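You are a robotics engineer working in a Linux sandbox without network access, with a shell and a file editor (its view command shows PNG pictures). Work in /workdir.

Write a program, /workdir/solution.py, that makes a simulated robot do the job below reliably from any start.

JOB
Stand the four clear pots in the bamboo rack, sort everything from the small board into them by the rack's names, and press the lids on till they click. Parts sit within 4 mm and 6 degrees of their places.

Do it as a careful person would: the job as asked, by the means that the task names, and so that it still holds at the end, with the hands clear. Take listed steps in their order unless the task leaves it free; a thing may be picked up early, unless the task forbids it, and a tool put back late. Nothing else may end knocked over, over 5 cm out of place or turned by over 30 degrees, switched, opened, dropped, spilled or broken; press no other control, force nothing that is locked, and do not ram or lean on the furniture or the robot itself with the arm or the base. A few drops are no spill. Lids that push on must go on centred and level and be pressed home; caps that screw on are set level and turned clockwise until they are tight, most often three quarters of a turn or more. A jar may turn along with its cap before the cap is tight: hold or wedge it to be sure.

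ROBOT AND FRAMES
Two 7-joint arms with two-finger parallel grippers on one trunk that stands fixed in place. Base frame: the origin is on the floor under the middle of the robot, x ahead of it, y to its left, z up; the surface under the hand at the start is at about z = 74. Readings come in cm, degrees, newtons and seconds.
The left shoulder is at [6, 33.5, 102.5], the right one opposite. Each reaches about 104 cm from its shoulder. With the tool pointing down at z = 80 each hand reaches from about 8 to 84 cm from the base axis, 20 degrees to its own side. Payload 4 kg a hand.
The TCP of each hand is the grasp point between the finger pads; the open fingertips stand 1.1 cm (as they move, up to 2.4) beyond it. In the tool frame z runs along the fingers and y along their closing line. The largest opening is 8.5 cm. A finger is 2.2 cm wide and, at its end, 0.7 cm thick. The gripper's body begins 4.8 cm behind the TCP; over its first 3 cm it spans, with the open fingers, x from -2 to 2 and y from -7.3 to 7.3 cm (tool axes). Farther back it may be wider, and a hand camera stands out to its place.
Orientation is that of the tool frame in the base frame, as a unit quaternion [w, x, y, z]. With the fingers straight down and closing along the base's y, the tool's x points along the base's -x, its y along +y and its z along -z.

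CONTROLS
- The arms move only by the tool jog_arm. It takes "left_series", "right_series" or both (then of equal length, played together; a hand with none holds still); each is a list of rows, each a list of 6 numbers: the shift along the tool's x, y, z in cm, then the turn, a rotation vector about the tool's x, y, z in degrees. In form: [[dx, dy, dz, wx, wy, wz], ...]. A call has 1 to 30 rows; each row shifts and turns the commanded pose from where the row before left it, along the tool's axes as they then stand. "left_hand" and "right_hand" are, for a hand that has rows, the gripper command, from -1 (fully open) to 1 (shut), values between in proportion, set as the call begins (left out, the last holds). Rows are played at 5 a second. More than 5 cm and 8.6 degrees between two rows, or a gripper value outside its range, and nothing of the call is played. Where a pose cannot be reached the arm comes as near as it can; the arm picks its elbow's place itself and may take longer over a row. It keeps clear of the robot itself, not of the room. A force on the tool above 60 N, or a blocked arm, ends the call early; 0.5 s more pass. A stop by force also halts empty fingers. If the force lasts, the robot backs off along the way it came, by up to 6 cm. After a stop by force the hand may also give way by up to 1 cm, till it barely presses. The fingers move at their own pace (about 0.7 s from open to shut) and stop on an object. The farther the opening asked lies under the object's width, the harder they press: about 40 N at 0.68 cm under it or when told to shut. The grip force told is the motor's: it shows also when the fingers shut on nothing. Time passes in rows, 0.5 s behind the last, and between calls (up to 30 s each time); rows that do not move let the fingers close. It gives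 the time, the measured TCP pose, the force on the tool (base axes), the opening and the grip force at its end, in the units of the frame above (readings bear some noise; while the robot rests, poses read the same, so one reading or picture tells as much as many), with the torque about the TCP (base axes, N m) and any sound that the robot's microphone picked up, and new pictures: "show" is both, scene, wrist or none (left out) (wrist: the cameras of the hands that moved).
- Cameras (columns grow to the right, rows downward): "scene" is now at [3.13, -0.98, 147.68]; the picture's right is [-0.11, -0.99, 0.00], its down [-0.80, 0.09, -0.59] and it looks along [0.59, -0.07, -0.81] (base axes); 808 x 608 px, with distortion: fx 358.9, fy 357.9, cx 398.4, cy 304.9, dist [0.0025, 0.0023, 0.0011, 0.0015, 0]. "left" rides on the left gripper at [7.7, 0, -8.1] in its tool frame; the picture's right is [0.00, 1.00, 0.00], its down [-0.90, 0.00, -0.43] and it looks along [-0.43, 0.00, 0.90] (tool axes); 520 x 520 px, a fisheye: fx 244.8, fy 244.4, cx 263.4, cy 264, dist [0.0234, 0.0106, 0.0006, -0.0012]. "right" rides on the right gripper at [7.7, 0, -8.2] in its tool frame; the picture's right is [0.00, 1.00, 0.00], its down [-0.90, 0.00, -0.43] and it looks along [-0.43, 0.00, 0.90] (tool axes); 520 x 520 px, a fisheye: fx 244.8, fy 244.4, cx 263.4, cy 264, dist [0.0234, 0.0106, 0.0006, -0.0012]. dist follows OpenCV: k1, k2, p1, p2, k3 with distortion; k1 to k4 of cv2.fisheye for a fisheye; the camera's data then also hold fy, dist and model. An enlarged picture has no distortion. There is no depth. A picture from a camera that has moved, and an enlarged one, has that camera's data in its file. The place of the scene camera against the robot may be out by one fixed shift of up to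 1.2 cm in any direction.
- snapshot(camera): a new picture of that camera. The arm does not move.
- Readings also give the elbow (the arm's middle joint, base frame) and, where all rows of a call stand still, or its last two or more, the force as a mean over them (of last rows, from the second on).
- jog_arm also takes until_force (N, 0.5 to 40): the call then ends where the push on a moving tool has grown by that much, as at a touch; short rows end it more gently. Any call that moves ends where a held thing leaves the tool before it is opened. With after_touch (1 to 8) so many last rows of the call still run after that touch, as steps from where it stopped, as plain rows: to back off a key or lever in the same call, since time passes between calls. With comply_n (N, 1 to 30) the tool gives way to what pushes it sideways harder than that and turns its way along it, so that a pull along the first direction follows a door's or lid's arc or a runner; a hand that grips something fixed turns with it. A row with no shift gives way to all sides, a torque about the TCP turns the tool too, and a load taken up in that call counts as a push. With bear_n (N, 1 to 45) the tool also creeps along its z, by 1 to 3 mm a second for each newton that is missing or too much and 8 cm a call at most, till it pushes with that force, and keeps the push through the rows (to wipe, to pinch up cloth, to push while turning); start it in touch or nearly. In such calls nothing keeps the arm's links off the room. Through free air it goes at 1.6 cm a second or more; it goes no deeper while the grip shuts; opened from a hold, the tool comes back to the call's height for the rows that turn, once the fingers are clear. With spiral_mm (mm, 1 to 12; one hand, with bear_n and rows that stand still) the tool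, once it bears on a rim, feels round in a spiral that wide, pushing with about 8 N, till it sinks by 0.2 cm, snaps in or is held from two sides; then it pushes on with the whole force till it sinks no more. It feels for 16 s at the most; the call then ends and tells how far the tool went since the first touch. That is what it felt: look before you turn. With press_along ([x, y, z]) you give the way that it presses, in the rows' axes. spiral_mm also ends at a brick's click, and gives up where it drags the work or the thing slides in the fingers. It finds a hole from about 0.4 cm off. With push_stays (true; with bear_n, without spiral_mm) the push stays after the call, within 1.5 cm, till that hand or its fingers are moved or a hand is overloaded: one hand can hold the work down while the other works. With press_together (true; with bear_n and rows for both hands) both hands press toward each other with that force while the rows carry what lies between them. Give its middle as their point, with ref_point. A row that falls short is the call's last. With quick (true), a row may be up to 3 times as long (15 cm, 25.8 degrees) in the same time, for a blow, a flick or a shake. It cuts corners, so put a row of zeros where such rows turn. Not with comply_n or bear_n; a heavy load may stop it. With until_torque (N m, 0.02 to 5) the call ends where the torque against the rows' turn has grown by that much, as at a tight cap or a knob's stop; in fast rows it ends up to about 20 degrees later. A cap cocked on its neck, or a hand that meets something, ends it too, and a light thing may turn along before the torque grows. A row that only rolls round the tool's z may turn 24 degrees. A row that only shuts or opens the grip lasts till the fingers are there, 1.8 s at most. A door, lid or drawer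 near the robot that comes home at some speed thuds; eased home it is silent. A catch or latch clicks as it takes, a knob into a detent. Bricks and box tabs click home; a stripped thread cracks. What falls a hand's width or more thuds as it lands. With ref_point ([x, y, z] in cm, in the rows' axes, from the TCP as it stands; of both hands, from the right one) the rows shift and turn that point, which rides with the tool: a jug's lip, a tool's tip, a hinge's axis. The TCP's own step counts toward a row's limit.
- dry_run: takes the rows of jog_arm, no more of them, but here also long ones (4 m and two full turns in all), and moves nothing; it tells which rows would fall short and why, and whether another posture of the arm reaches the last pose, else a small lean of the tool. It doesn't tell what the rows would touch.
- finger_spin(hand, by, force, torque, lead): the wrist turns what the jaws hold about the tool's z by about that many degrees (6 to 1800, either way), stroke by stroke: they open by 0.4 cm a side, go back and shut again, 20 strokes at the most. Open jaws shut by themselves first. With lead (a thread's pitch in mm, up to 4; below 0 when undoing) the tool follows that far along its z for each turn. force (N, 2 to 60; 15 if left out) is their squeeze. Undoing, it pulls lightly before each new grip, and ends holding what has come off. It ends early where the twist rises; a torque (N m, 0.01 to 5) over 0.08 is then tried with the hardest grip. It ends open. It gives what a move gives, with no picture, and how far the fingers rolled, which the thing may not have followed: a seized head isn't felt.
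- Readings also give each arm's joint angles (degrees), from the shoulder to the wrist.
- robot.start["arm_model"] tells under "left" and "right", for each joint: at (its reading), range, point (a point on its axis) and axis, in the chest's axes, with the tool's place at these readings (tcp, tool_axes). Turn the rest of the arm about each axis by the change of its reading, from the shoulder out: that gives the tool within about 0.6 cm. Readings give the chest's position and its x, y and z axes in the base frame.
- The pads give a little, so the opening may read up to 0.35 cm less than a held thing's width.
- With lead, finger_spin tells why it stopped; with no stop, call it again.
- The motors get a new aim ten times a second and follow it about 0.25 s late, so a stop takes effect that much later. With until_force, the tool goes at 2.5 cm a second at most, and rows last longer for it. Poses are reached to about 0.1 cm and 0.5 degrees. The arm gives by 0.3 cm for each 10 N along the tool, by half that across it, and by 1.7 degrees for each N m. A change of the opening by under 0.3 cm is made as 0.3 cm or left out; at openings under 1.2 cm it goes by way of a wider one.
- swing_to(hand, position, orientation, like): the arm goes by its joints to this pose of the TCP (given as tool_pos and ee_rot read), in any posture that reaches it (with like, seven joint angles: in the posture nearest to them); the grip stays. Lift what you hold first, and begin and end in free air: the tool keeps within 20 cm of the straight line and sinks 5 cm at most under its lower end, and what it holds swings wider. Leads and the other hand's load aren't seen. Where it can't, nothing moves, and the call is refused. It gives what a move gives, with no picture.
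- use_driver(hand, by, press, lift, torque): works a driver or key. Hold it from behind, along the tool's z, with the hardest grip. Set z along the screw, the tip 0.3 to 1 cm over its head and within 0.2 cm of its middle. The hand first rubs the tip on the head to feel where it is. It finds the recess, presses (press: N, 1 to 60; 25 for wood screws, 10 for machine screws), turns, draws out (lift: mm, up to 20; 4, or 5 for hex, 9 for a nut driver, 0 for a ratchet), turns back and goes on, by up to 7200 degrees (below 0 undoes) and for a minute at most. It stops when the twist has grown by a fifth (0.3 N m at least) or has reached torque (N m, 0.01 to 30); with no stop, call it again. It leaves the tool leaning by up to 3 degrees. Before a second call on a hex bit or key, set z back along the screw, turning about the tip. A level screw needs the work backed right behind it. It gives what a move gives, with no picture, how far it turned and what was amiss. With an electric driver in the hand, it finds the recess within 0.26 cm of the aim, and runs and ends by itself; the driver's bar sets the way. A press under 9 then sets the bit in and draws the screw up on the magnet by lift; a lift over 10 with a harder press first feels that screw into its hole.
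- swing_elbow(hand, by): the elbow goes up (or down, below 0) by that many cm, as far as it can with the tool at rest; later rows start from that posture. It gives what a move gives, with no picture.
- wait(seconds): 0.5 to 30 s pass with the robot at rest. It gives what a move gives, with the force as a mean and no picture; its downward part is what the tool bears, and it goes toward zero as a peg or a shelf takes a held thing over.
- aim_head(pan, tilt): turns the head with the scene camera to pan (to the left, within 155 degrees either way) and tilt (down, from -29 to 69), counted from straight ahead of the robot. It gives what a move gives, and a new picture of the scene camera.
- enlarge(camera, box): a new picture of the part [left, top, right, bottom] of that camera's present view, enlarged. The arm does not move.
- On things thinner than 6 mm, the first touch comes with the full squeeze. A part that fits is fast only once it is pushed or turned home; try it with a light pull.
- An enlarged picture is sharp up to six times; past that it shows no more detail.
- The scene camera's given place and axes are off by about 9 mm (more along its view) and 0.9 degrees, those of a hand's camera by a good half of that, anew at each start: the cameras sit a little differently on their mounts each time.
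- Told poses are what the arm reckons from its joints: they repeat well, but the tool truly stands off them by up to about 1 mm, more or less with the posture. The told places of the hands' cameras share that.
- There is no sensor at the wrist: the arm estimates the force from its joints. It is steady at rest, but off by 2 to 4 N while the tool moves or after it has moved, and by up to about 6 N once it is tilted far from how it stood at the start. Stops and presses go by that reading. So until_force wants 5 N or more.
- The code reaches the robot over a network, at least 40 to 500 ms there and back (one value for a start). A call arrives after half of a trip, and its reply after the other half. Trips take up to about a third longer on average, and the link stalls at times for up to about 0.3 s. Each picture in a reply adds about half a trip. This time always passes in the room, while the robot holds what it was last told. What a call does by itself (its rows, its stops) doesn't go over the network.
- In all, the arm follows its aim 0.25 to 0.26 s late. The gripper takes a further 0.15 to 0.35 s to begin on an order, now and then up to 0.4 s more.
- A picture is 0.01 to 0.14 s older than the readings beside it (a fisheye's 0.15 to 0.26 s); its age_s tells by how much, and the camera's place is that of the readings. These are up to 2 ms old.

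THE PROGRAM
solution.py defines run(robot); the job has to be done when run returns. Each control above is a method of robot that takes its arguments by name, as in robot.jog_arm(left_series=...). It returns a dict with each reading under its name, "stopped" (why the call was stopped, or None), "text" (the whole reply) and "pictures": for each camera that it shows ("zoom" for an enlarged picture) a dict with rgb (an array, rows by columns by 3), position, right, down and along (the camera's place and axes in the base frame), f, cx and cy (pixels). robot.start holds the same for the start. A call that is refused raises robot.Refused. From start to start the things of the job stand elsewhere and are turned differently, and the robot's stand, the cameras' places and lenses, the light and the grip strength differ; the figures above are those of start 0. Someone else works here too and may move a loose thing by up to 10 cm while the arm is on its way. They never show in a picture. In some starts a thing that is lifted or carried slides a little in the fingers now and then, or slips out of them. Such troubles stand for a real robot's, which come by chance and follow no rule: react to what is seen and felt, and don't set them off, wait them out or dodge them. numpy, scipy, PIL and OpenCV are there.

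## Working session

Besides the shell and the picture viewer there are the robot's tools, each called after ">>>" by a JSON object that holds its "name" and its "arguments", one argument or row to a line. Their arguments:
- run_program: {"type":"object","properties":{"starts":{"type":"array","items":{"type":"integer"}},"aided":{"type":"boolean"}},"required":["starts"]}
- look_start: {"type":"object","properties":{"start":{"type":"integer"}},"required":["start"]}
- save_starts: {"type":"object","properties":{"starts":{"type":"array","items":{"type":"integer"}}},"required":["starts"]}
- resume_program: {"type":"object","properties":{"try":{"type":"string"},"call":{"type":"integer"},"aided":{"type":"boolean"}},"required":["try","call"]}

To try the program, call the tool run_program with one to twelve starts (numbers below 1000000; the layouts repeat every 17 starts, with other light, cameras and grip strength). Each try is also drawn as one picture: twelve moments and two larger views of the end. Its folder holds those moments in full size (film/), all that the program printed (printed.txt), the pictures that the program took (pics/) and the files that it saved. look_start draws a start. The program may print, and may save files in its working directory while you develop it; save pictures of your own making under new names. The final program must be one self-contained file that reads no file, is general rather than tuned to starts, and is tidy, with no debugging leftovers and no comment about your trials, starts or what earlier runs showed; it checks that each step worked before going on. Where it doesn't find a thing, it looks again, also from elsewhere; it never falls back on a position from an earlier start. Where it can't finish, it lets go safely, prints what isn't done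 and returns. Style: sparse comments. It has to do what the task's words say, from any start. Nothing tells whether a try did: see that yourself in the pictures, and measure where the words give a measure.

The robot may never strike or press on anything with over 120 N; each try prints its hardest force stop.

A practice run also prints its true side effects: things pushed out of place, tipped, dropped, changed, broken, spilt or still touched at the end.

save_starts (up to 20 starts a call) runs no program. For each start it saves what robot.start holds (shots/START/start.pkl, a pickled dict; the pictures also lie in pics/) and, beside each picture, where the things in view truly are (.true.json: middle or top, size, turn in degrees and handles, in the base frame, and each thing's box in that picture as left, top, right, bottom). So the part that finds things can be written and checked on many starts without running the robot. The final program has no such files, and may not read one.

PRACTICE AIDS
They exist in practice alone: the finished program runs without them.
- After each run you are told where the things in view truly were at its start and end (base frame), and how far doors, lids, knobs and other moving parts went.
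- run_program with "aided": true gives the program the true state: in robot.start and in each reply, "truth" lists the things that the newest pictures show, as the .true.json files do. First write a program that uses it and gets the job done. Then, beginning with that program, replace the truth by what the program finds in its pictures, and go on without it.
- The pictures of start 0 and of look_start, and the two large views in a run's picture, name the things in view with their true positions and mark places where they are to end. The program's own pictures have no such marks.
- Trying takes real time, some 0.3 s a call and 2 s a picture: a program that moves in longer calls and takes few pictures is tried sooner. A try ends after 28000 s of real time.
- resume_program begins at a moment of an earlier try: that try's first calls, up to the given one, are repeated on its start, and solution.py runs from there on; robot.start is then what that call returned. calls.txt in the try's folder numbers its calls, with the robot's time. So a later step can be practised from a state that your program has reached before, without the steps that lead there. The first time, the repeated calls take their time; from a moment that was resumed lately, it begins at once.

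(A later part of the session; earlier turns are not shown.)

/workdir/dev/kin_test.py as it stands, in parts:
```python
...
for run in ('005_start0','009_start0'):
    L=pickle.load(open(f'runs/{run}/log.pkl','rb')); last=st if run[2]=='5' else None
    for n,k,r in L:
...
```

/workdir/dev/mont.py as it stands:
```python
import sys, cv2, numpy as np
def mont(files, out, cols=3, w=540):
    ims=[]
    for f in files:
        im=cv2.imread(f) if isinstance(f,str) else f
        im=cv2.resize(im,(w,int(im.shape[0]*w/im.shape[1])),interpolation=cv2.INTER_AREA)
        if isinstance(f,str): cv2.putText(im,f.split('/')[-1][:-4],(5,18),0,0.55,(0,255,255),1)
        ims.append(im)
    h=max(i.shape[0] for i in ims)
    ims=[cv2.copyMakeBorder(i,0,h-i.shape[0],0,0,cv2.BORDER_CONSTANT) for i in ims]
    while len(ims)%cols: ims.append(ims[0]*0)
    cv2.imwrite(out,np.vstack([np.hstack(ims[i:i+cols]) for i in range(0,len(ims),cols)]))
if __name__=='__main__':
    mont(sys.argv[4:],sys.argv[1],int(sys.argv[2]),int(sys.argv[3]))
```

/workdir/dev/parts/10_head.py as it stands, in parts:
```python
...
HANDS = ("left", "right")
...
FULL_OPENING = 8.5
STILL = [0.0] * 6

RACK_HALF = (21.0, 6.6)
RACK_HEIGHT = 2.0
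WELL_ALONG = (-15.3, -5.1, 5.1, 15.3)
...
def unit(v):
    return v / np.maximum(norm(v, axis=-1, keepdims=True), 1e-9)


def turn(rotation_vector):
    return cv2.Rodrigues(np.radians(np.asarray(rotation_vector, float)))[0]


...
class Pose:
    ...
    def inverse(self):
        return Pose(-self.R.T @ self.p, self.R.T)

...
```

View /workdir/dev/m0.png

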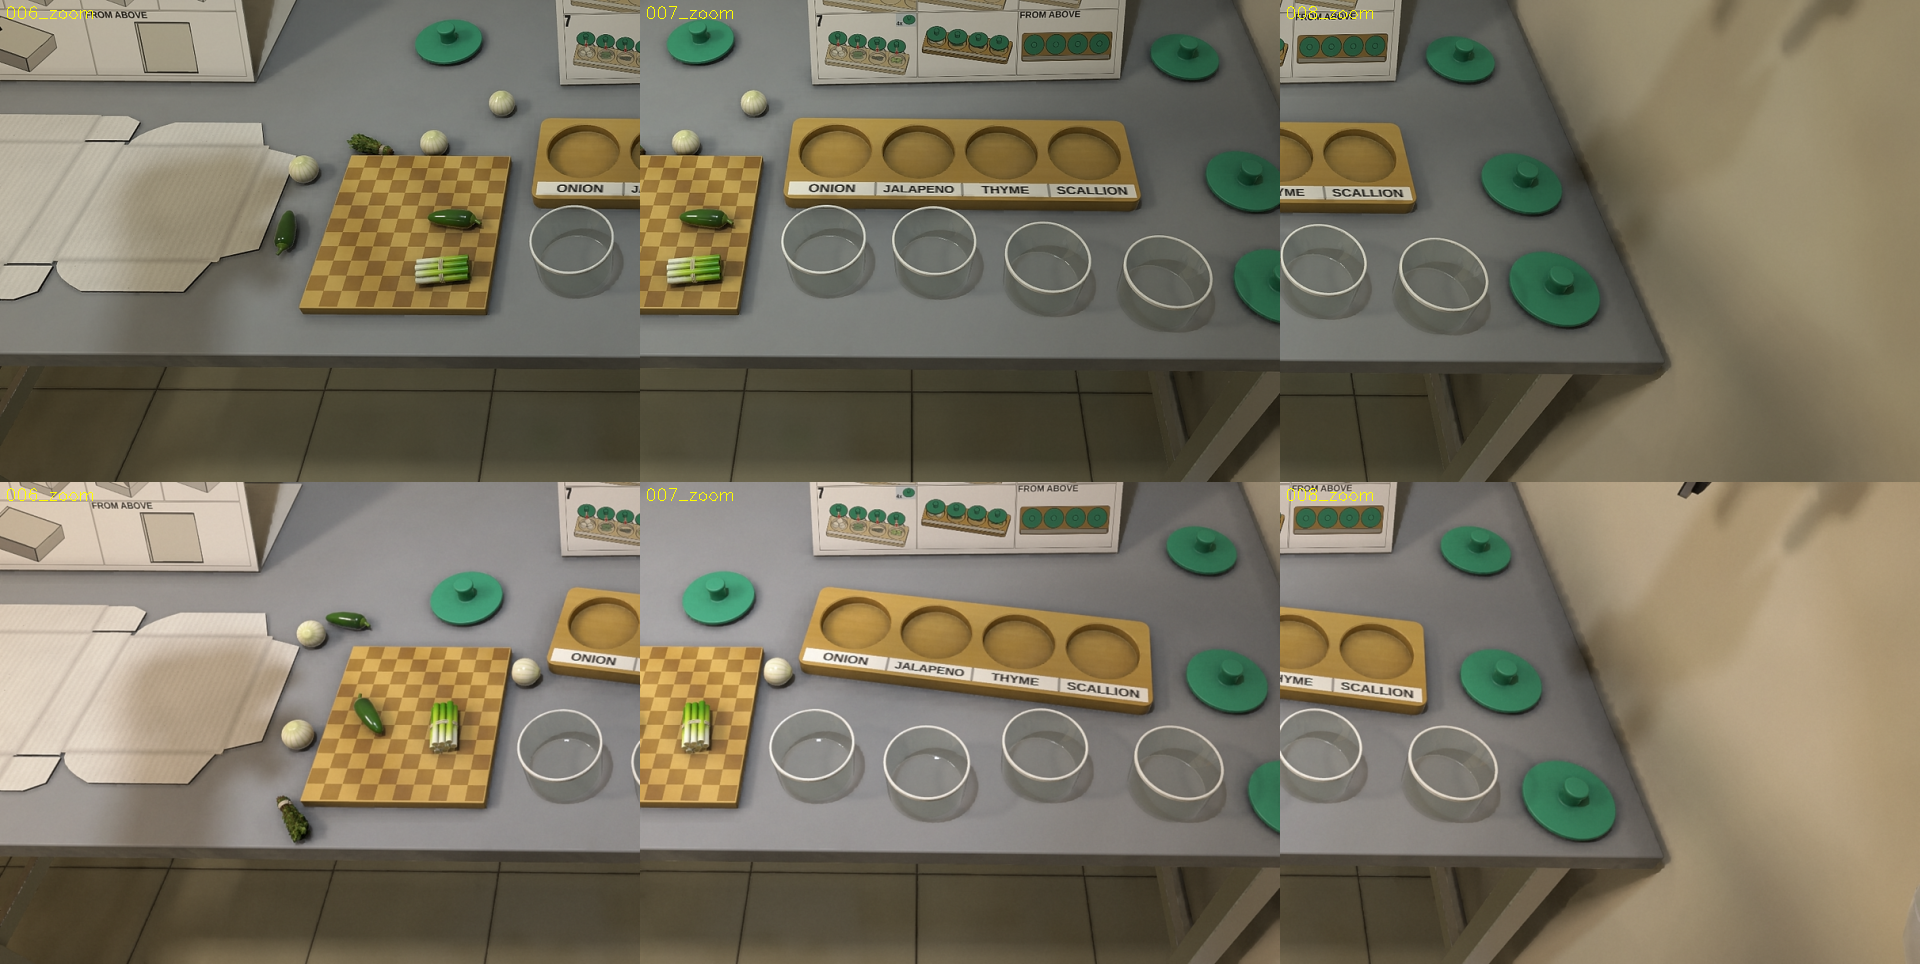

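```bash
cd /workdir && cat > dev/parts/20_camera.py <<'E'


# ---------------------------------------------------------------- pictures

@dataclass
class Mount:
    """What is learnt about one camera: how it really sits, and its colour cast."""
    error: np.ndarray = field(default_factory=lambda: np.zeros(6))
    gain: np.ndarray = None


class View:
    """A picture with its geometry. Colours are scaled so that the table reads about (1, 1, 1)."""

    def __init__(self, picture, mount, table):
        self.mount = mount
        self.told = Pose(np.array(picture["position"], float),
                         np.array([picture[name] for name in ("right", "down", "along")], float).T)
        self.focal = np.array([picture["f"], picture.get("fy", picture["f"])], float)
        self.centre = np.array([picture["cx"], picture["cy"]], float)
        self.fisheye = picture.get("model") == "fisheye"
        self.dist = picture.get("dist")
        self.rgb = np.asarray(picture["rgb"], np.float32)
        self.valid = (self.rgb.max(axis=2) > 0).astype(np.float32)
        if mount.gain is None:
            mount.gain = 1 / commonest_colour(self.sample(Chart(WORK_AREA, table, 1.0).points))
        self.rgb = self.rgb * mount.gain

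    @property
    def pose(self):
        return self.told @ Pose(self.mount.error[:3], turn(self.mount.error[3:]))

    def bend(self, angle):
        return angle * (1 + sum(k * angle ** (2 * i + 2) for i, k in enumerate(self.dist)))

    def project(self, points):
        local = self.pose.inverse() @ points
        flat, depth = local[..., :2], local[..., 2:]
        if self.fisheye:
            off_axis = np.maximum(norm(flat, axis=-1, keepdims=True), 1e-9)
            angle = np.minimum(np.arctan2(off_axis, depth), 1.6)
            return self.centre + self.focal * flat / off_axis * self.bend(angle)
        return self.centre + self.focal * flat / np.maximum(depth, 1e-3)

    def rays(self, pixels):
        flat = (np.asarray(pixels, float) - self.centre) / self.focal
        depth = np.ones(flat.shape[:-1] + (1,))
        if self.fisheye:
            angle = bent = np.maximum(norm(flat, axis=-1, keepdims=True), 1e-9)
            for _ in range(4):
                angle = angle * bent / self.bend(angle)
            flat, depth = flat / bent * np.sin(angle), np.cos(angle)
        return unit(np.concatenate([flat, depth], axis=-1)) @ self.pose.R.T

    def lookup(self, image, pixels):
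        grid = pixels.astype(np.float32).reshape(-1, pixels.shape[-2], 2)
        values = cv2.remap(image, grid[..., 0], grid[..., 1], cv2.INTER_LINEAR)
        return values.reshape(pixels.shape[:-1] + image.shape[2:])

    def sample(self, points):
        return self.lookup(self.rgb, self.project(points))

    def shows(self, points):
        return self.lookup(self.valid, self.project(points)) > 0.99

    def onto(self, points, z):
        """Where the lines of sight through the points meet the level z."""
        eye = self.pose.p
        points = np.asarray(points, float)
        return eye + (points - eye) * (z - eye[2]) / (points[..., 2:] - eye[2])

    def blank(self, points):
        """Ignore what lies behind a convex body."""
        outline = cv2.convexHull(np.clip(self.project(points), -2000, 2000).round().astype(np.int32))
        cv2.fillConvexPoly(self.valid, outline, 0.0)


class Chart:
    """A level grid of points; rows run along x and columns along y."""

    def __init__(self, area, z, step):
        (x0, x1), (y0, y1) = area
        x, y = np.meshgrid(np.arange(x0, x1, step), np.arange(y0, y1, step), indexing="ij")
        self.points = np.dstack([x, y, np.full_like(x, z)])
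        self.step, self.z = step, z

    def at(self, row, column):
        return self.points[0, 0] + self.step * np.stack([row, column, np.zeros_like(row)], axis=-1)

    def cells(self, length):
        return max(1, round(length / self.step))


def around(p, reach):
    return (p[0] - reach, p[0] + reach), (p[1] - reach, p[1] + reach)


def stitch(tiles):
    """One picture from enlarged ones that share their camera's place."""
    f = tiles[0]["f"]
    corners = np.array([(np.array(corner) - [t["cx"], t["cy"]]) * f / t["f"] for t in tiles
                        for corner in ((0, 0), t["rgb"].shape[1::-1])])
    origin = corners.min(axis=0)
    width, height = np.ptp(corners, axis=0).astype(int)
    canvas = np.zeros((height, width, 3), np.uint8)
    for t in tiles:
        scale = f / t["f"]
        shift = -origin - scale * np.array([t["cx"], t["cy"]])
        cv2.warpAffine(np.maximum(t["rgb"], 1), np.c_[scale * np.eye(2), shift], (width, height), canvas,
                       cv2.INTER_LINEAR, cv2.BORDER_TRANSPARENT)
    return dict(tiles[0], rgb=canvas, cx=-origin[0], cy=-origin[1])


def commonest_colour(rgb):
    colours = rgb[rgb.min(axis=-1) > 20]
    traits = np.log(colours) @ np.array([[1, 0, 0], [-1, -1, 0.15], [0, 1, 0]])
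    trials = traits[::max(1, len(traits) // 300)]
    near = norm(trials[:, None] - traits, axis=2) < 0.04
    return np.median(colours[near[near.sum(axis=1).argmax()]], axis=0).astype(np.float32)


def blur(image, sigma):
    return cv2.GaussianBlur(image.astype(np.float32), (0, 0), sigma)


def disc(radius):
    return cv2.getStructuringElement(cv2.MORPH_ELLIPSE, (2 * radius + 1,) * 2)


def tidy(mask, close, cut):
    mask = cv2.morphologyEx(mask.astype(np.uint8), cv2.MORPH_CLOSE, disc(close))
    return cv2.morphologyEx(mask, cv2.MORPH_OPEN, disc(cut)) > 0


def blobs(mask):
    labels, count = ndimage.label(mask)
    return [labels == i + 1 for i in range(count)]


def peaks(score, least, spacing):
    rows, columns = np.nonzero((score >= least) & (score == ndimage.maximum_filter(score, 2 * spacing + 1)))
    order = np.argsort(-score[rows, columns])
    return list(zip(rows[order], columns[order]))
E
python3 - <<'E'
import re
s=open('/workdir/dev/parts/10_head.py').read()
s=s.replace('STILL = [0.0] * 6\n','STILL = [0.0] * 6\nTABLE_GUESS = 74.0\nWORK_AREA = (26.0, 98.0), (-62.0, 54.0)\n')
open('/workdir/dev/parts/10_head.py','w').write(s)
E
cat > dev/lab.py <<'E'
import glob, json, pickle, os, sys
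import numpy as np, cv2
np.set_printoptions(precision=2, suppress=True, linewidth=170)
def source(upto='99'):
    return ''.join(open(f).read() for f in sorted(glob.glob('/workdir/dev/parts/*.py')) if os.path.basename(f)[:2] <= upto)
for f in sorted(glob.glob('/workdir/dev/parts/*.py')):
    exec(compile(open(f).read(), f, 'exec'))
def load(path):
    p = json.load(open(path[:-4] + '.json')); p['rgb'] = cv2.imread(path)[..., ::-1].copy(); return p
SURVEYS = sorted(glob.glob('/workdir/runs/01[012]_start*'), key=lambda d: int(d.split('start')[1]) % 17)
def name(d): return d.split('start')[1]
def log(d): return pickle.load(open(d + '/log.pkl', 'rb'))
def truth(d): return log(d)[2][2]['truth']
def scene(d, mount=None):
    return View(stitch([load(f) for f in sorted(glob.glob(d + '/pics/00[678]_zoom.png'))]), mount or Mount(), 74.0)
def show(rgb, k=110):
    return np.clip(rgb * k, 0, 255).astype(np.uint8)[..., ::-1].copy()
def up(img): return np.ascontiguousarray(img[::-1, ::-1])
def grid(ims, out, cols, labels=None, w=None):
    ims = [cv2.cvtColor(i, cv2.COLOR_GRAY2BGR) if i.ndim == 2 else i.copy() for i in ims]
    if w: ims = [cv2.resize(i, (w, i.shape[0] * w // i.shape[1]), interpolation=cv2.INTER_AREA) for i in ims]
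    h, w = max(i.shape[0] for i in ims), max(i.shape[1] for i in ims)
    ims = [cv2.copyMakeBorder(i, 0, h - i.shape[0] + 2, 0, w - i.shape[1] + 2, cv2.BORDER_CONSTANT) for i in ims]
    for i, l in zip(ims, labels or []): cv2.putText(i, str(l), (3, 14), 0, 0.45, (0, 255, 255), 1)
    while len(ims) % cols: ims.append(ims[0] * 0)
    cv2.imwrite(out, np.vstack([np.hstack(ims[i:i + cols]) for i in range(0, len(ims), cols)]))
E
cat > dev/t1.py <<'E'
from lab import *
ims=[]
for d in SURVEYS:
    v=scene(d); print(name(d), 1/v.mount.gain, v.rgb.shape, end=' ')
    for h in HANDS:
        print(h[0], [ (1/View(load(f),Mount(),74).mount.gain).astype(int).tolist() for f in sorted(glob.glob(d+f'/pics/0[1-9]?_{h}.png'))[::3]], end=' ')
    print()
    ims.append(up(show(v.sample(Chart(WORK_AREA,74,0.25).points))))
grid(ims,'m0.png',4,[name(d) for d in SURVEYS])
E
cd dev && python3 t1.py
```

```text
0 [127.4  129.91 127.75] (611, 1757, 3) l [[152, 148, 142], [119, 115, 109]] r [[154, 138, 127], [150, 135, 123]] 
18 [117.18 118.99 114.06] (611, 1756, 3) l [[124, 125, 118], [123, 123, 115]] r [[119, 118, 109], [114, 113, 105]] 
19 [124.81 116.69 110.96] (609, 1755, 3) l [[117, 115, 112], [119, 120, 119]] r [[133, 125, 120], [130, 122, 117]] 
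20 [132.23 132.18 130.39] (609, 1756, 3) l [[144, 144, 145], [117, 116, 114]] r [[159, 160, 157], [146, 146, 143]] 
21 [132.61 136.16 136.36] (609, 1758, 3) l [[141, 144, 145], [121, 125, 125]] r [[155, 164, 166], [130, 138, 139]] 
22 [147.53 139.5  131.11] (609, 1757, 3) l [[129, 127, 123], [96, 94, 89]] r [[128, 127, 123], [131, 131, 126]] 
23 [108.8  104.   101.74] (609, 1751, 3) l [[97, 89, 83], [112, 104, 99]] r [[154, 146, 139], [137, 130, 124]] 
24 [164.   155.   148.06] (609, 1759, 3) l [[189, 185, 181], [155, 152, 149]] r [[155, 150, 143], [162, 154, 149]] 
25 [180.34 163.75 155.9 ] (609, 1756, 3) l [[204, 187, 179], [191, 175, 167]] r [[173, 164, 157], [180, 169, 163]] 
26 [137.09 133.   129.  ] (609, 1754, 3) l [[154, 144, 136], [152, 142, 133]] r [[232, 234, 238], [174, 177, 177]] 
27 [144.32 141.69 139.9 ] (609, 1758, 3) l [[190, 181, 173], [155, 148, 140]] r [[190, 185, 181], [163, 159, 152]] 
11 [163.73 149.66 140.36] (609, 1758, 3) l [[150, 144, 137], [146, 140, 133]] r [[166, 158, 154], [160, 152, 148]] 
12 [120.34 114.8  107.43] (609, 1759, 3) l [[129, 119, 112], [118, 108, 98]] r [[135, 128, 122], [126, 120, 113]] 
30 [171.25 162.72 150.29] (609, 1758, 3) l [[144, 138, 131], [143, 136, 129]] r [[137, 135, 129], [144, 142, 134]] 
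31 [126.   121.44 115.71] (609, 1757, 3) l [[140, 134, 126], [116, 112, 104]] r [[125, 118, 109], [119, 113, 104]] 
32 [139.98 128.32 122.26] (609, 1757, 3) l [[127, 123, 119], [133, 128, 125]] r [[127, 118, 113], [143, 135, 128]] 
33 [123.31 120.62 119.  ] (609, 1759, 3) l [[157, 153, 150], [128, 124, 121]] r [[120, 118, 116], [113, 111, 108]] 
```

View /workdir/dev/m0.png

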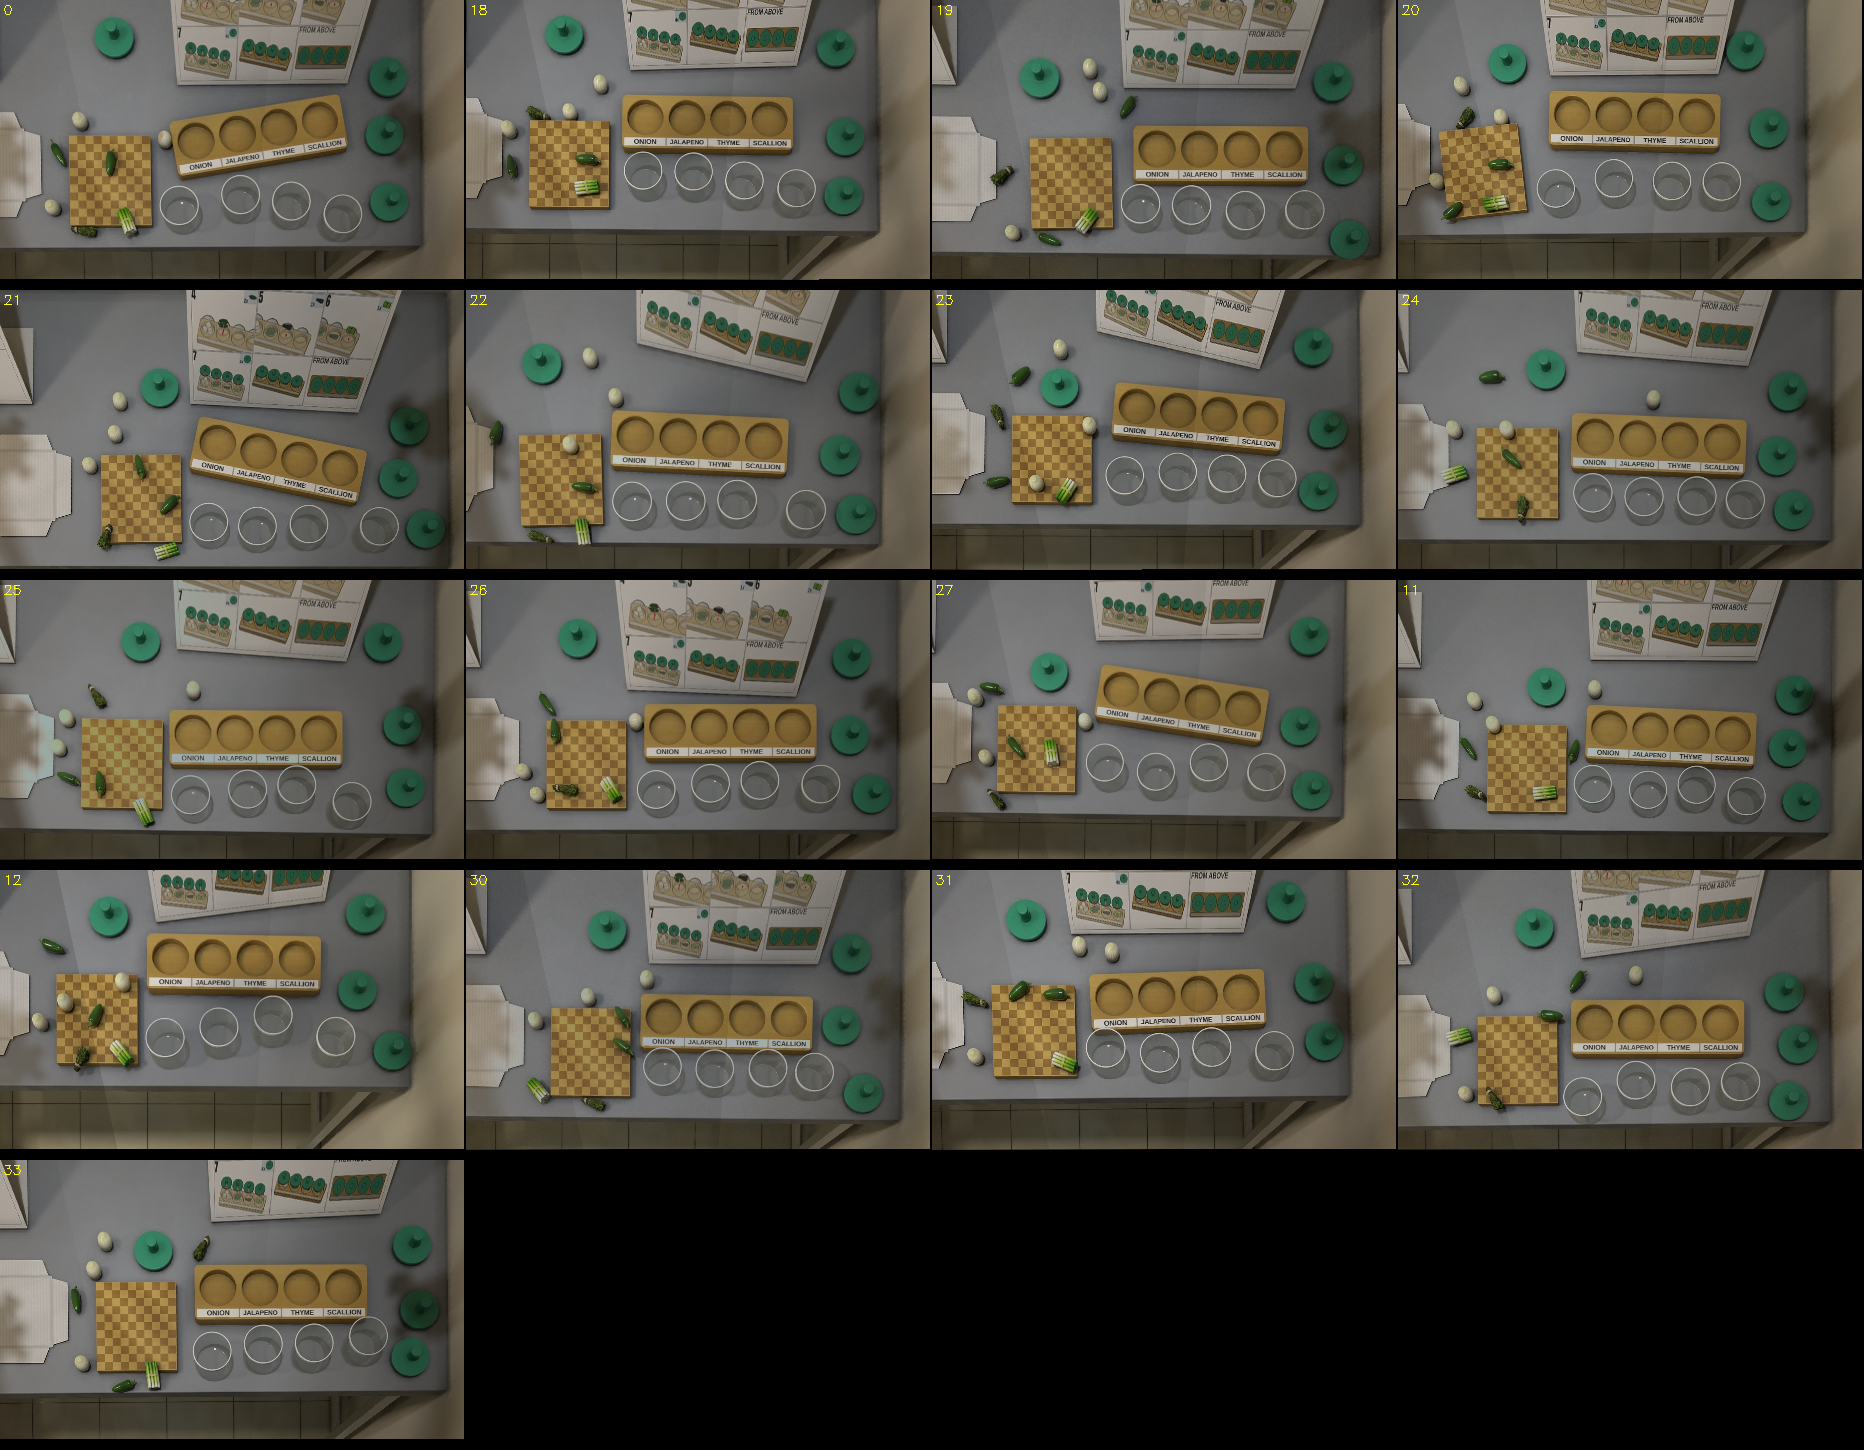

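```bash
cd /workdir && ls runs/008_start0/pics/*.png | tr '\n' ' '; python3 dev/mont.py dev/m0.png 4 480 runs/012_start26/pics/01?_left.png runs/012_start26/pics/02?_right.png
```

```text
runs/008_start0/pics/000_left.png runs/008_start0/pics/000_right.png runs/008_start0/pics/000_scene.png runs/008_start0/pics/004_right.png runs/008_start0/pics/006_right.png runs/008_start0/pics/008_right.png runs/008_start0/pics/008_scene.png runs/008_start0/pics/009_scene.png runs/008_start0/pics/010_zoom.png runs/008_start0/pics/011_right.png runs/008_start0/pics/012_right.png runs/008_start0/pics/014_right.png runs/008_start0/pics/015_right.png runs/008_start0/pics/018_left.png runs/008_start0/pics/019_left.png runs/008_start0/pics/028_left.png runs/008_start0/pics/029_left.png runs/008_start0/pics/031_left.png runs/008_start0/pics/032_left.png runs/008_start0/pics/034_left.png runs/008_start0/pics/036_right.png runs/008_start0/pics/038_right.png runs/008_start0/pics/041_right.png runs/008_start0/pics/042_right.png runs/008_start0/pics/042_scene.png runs/008_start0/pics/043_left.png 
```

View /workdir/dev/m0.png

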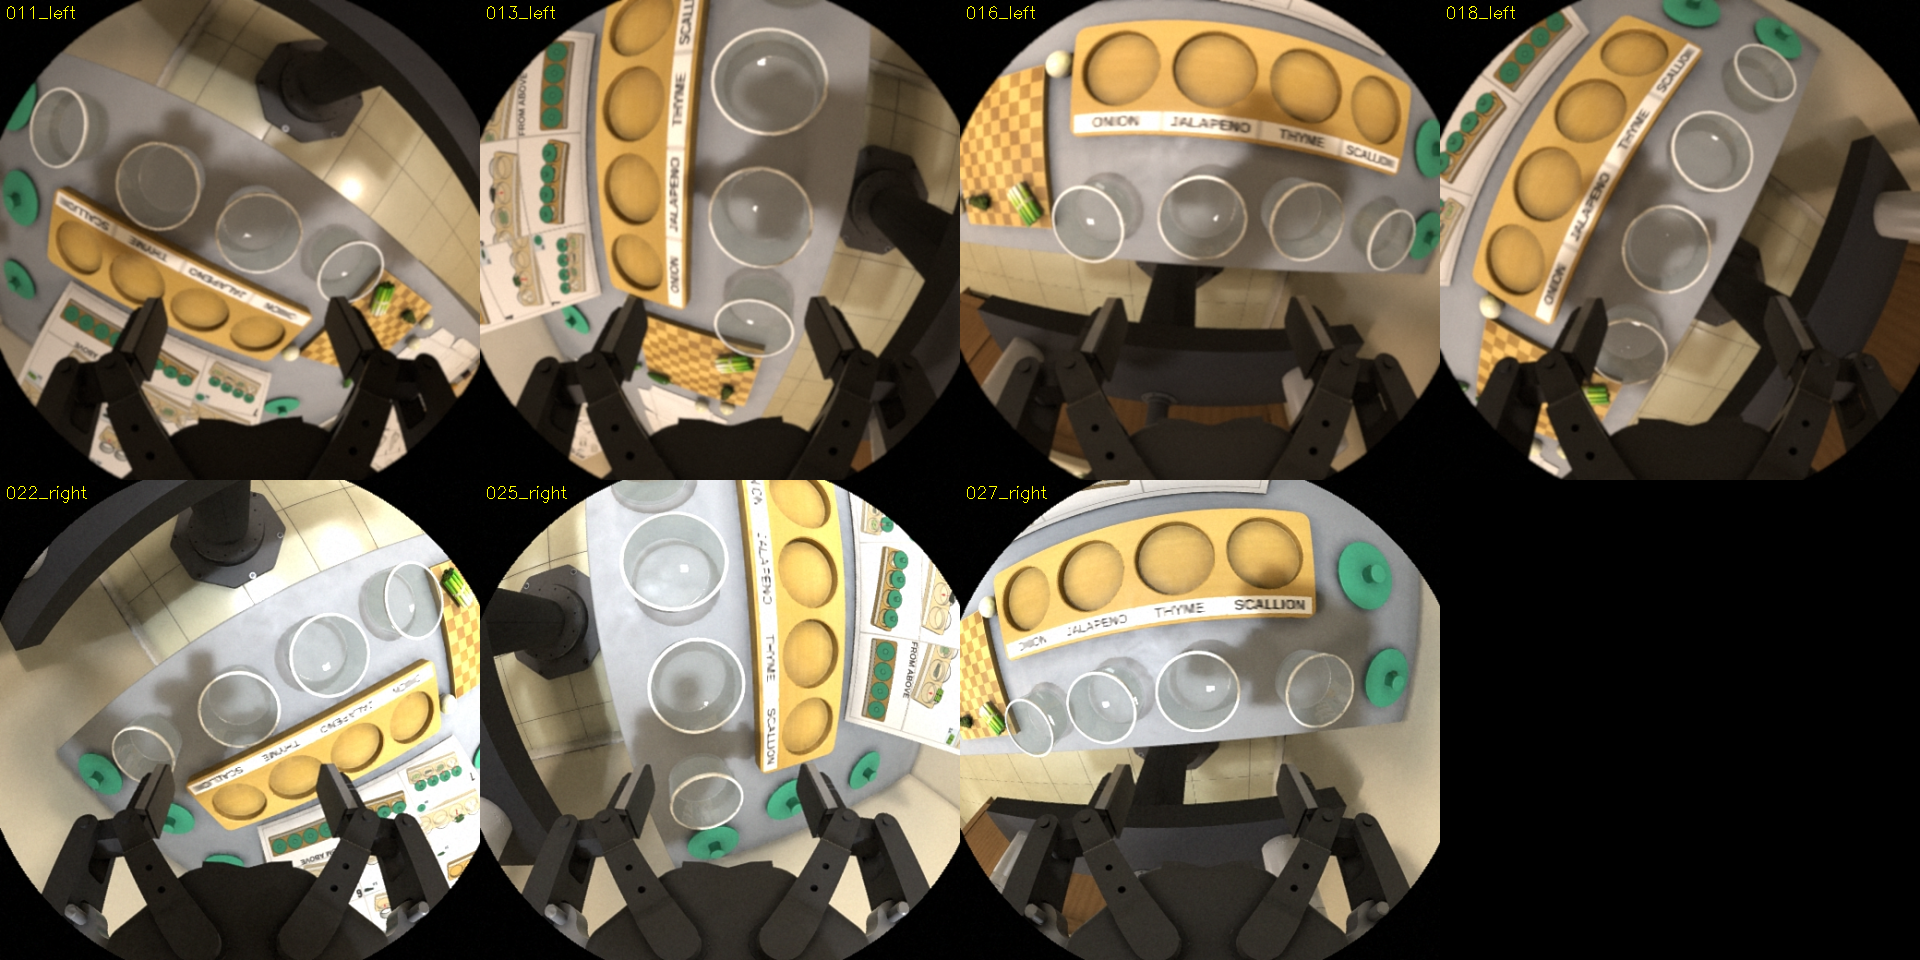

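```bash
cd /workdir && P=runs/008_start0/pics; python3 dev/mont.py dev/m0.png 4 480 $P/004_right.png $P/008_right.png $P/011_right.png $P/015_right.png $P/018_left.png $P/029_left.png $P/034_left.png $P/041_right.png
```

```text
(no output)
```

View /workdir/dev/m0.png

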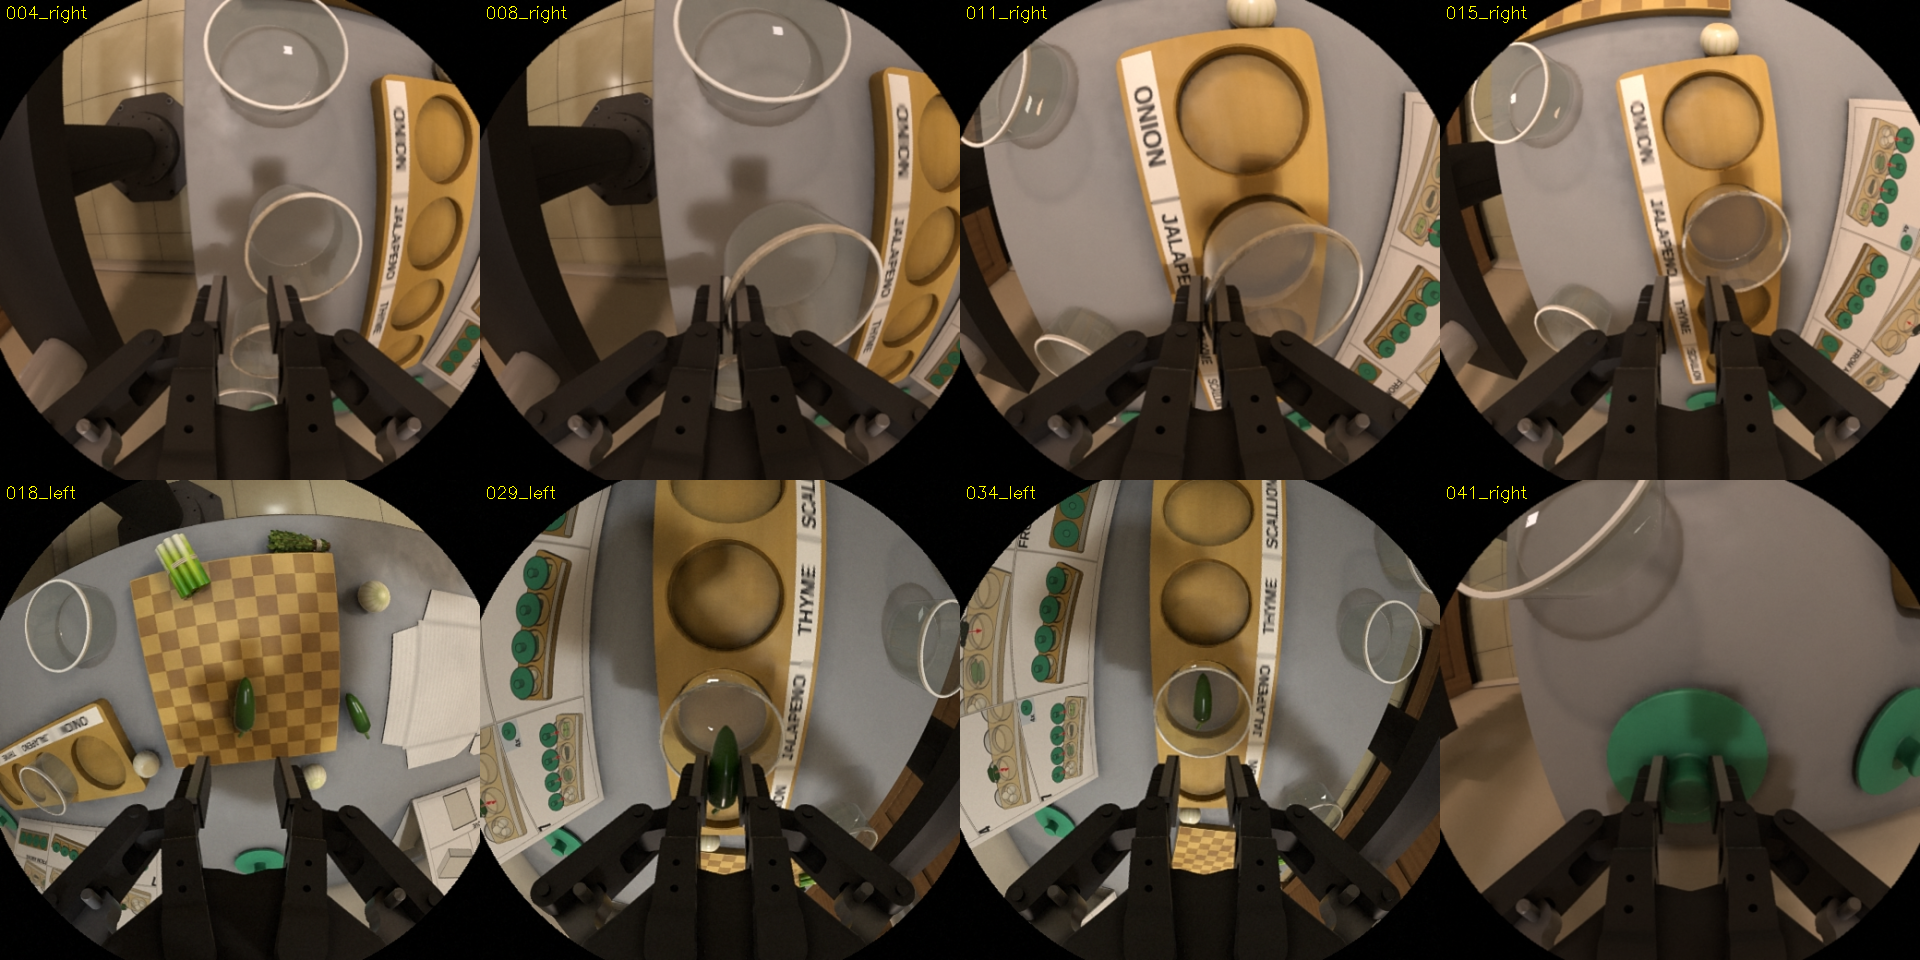

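```bash
cd /workdir && python3 - <<'E'
s=open('dev/parts/20_camera.py').read()
old=s[s.index('        self.rgb = np.asarray(picture["rgb"], np.float32)'):s.index('    @property\n    def pose(self):')]
new='''        self.rgb = np.asarray(picture["rgb"], np.float32)
        self.valid = np.ones(self.rgb.shape[:2], np.float32)
        if self.fisheye:
            pixels = np.indices(self.valid.shape)[::-1].transpose(1, 2, 0)
            self.valid[norm((pixels - self.centre) / self.focal, axis=2) > FISHEYE_EDGE] = 0
        if mount.gain is None:
            mount.gain = 1 / commonest_colour(self.sample(Chart(WORK_AREA, table, 1.0).points))
        burnt = picture.get("burnt", self.rgb[..., 0] > 248)
        self.rgb = self.rgb * mount.gain
        red, green, blue = np.moveaxis(self.rgb, -1, 0)
        red[burnt] = np.maximum(red, 1.4 * green - 0.4 * np.minimum(blue, green))[burnt]

'''
s=s.replace(old,new)
old=s[s.index('def stitch(tiles):'):s.index('def commonest_colour')]
new='''def stitch(tiles):
    """One evenly exposed picture from enlarged ones that share their camera's place."""
    f = tiles[0]["f"]
    corners = np.array([(np.array(corner) - [t["cx"], t["cy"]]) * f / t["f"] for t in tiles
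                        for corner in ((0, 0), t["rgb"].shape[1::-1])])
    origin = corners.min(axis=0)
    width, height = np.ptp(corners, axis=0).astype(int)
    canvas, burnt = np.zeros((height, width, 3), np.float32), np.zeros((height, width), bool)
    for t in tiles:
        scale = f / t["f"]
        placing = np.c_[scale * np.eye(2), -origin - scale * np.array([t["cx"], t["cy"]])]
        layer = cv2.warpAffine(np.dstack([t["rgb"], np.ones(t["rgb"].shape[:2])]), placing, (width, height))
        rgb, covered = layer[..., :3], layer[..., 3] > 0.99
        shared = covered & (canvas.min(axis=2) > 30) & (rgb.min(axis=2) > 30)
        exposure = np.median(canvas[shared] / rgb[shared], axis=0) if shared.any() else 1.0
        canvas[covered], burnt[covered] = rgb[covered] * exposure, rgb[covered, 0] > 248
    return dict(tiles[0], rgb=canvas, burnt=burnt, cx=-origin[0], cy=-origin[1])


'''
s=s.replace(old,new)
open('dev/parts/20_camera.py','w').write(s)
s=open('dev/parts/10_head.py').read()
s=s.replace('TABLE_GUESS = 74.0\n','FISHEYE_EDGE = 1.12\nTABLE_GUESS = 74.0\n')
open('dev/parts/10_head.py','w').write(s)
E
cd dev; cat > t2.py <<'E'
from lab import *
d='/workdir/runs/012_start26'
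p=load(d+'/pics/025_right.png'); g=p['rgb'].max(2)
yy,xx=np.indices(g.shape); r=np.hypot((xx-p['cx'])/p['f'],(yy-p['cy'])/p['fy'])
for a in np.arange(1.05,1.25,.02): print(round(a,2),g[(r>a)&(r<a+.02)&(yy<260)].mean().round(),end='; ')
# gripper silhouette vs tool frame
def toolview(f):
    p=load(f); m=Mount(gain=np.ones(3,np.float32)/128); v=View(p,m,74); return v
P='/workdir/runs/008_start0/pics/'
ims=[]
for f,w in ((P+'004_right.png',2.2),(P+'018_left.png',4.5),(d+'/pics/025_right.png',8.5)):
    v=toolview(f); v.told=Pose(np.array([7.7,0,-8.15]),np.array([[0,1,0],[-0.9035,0,-0.4286],[-0.4286,0,0.9035]]).T)
    im=show(v.rgb**0.6,160)
    tip=1.1+np.sqrt(5.75**2-(3.7-(8.54-w)/2)**2)-4.4
    for s in (1,-1):
        for hull,c in (([[x,s*(w/2+y),tip-z] for x in(-1.3,1.3) for y,z in ((-0.25,-.3),(1.1,-.3),(1.7,0.7),(1.9,4),(-0.25,4))],(0,255,0)),
                       ([[x,s*y,z] for x in(-2,2) for y,z in ((w/2-0.2,tip-3.7),(w/2+3.6,tip-4.2),(7.8,-5),(7.8,-9),(0.3,-8))],(0,0,255))):
            o=cv2.convexHull(v.project(np.array(hull)).round().astype(np.int32)); cv2.polylines(im,[o],True,c,1)
    o=cv2.convexHull(v.project(np.array([[x,y,z] for x in (-3.5,3.5) for y in (-5,0,5) for z in (-4.8,-9)])).round().astype(np.int32)); cv2.polylines(im,[o],True,(255,0,0),1)
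    ims.append(im[230:])
grid(ims,'m0.png',3)
E
python3 t2.py
```

```text
1.05 184.0; 1.07 186.0; 1.09 193.0; 1.11 195.0; 1.13 197.0; 1.15 199.0; 1.17 14.0; 1.19 1.0; 1.21 1.0; 1.23 1.0; 
```

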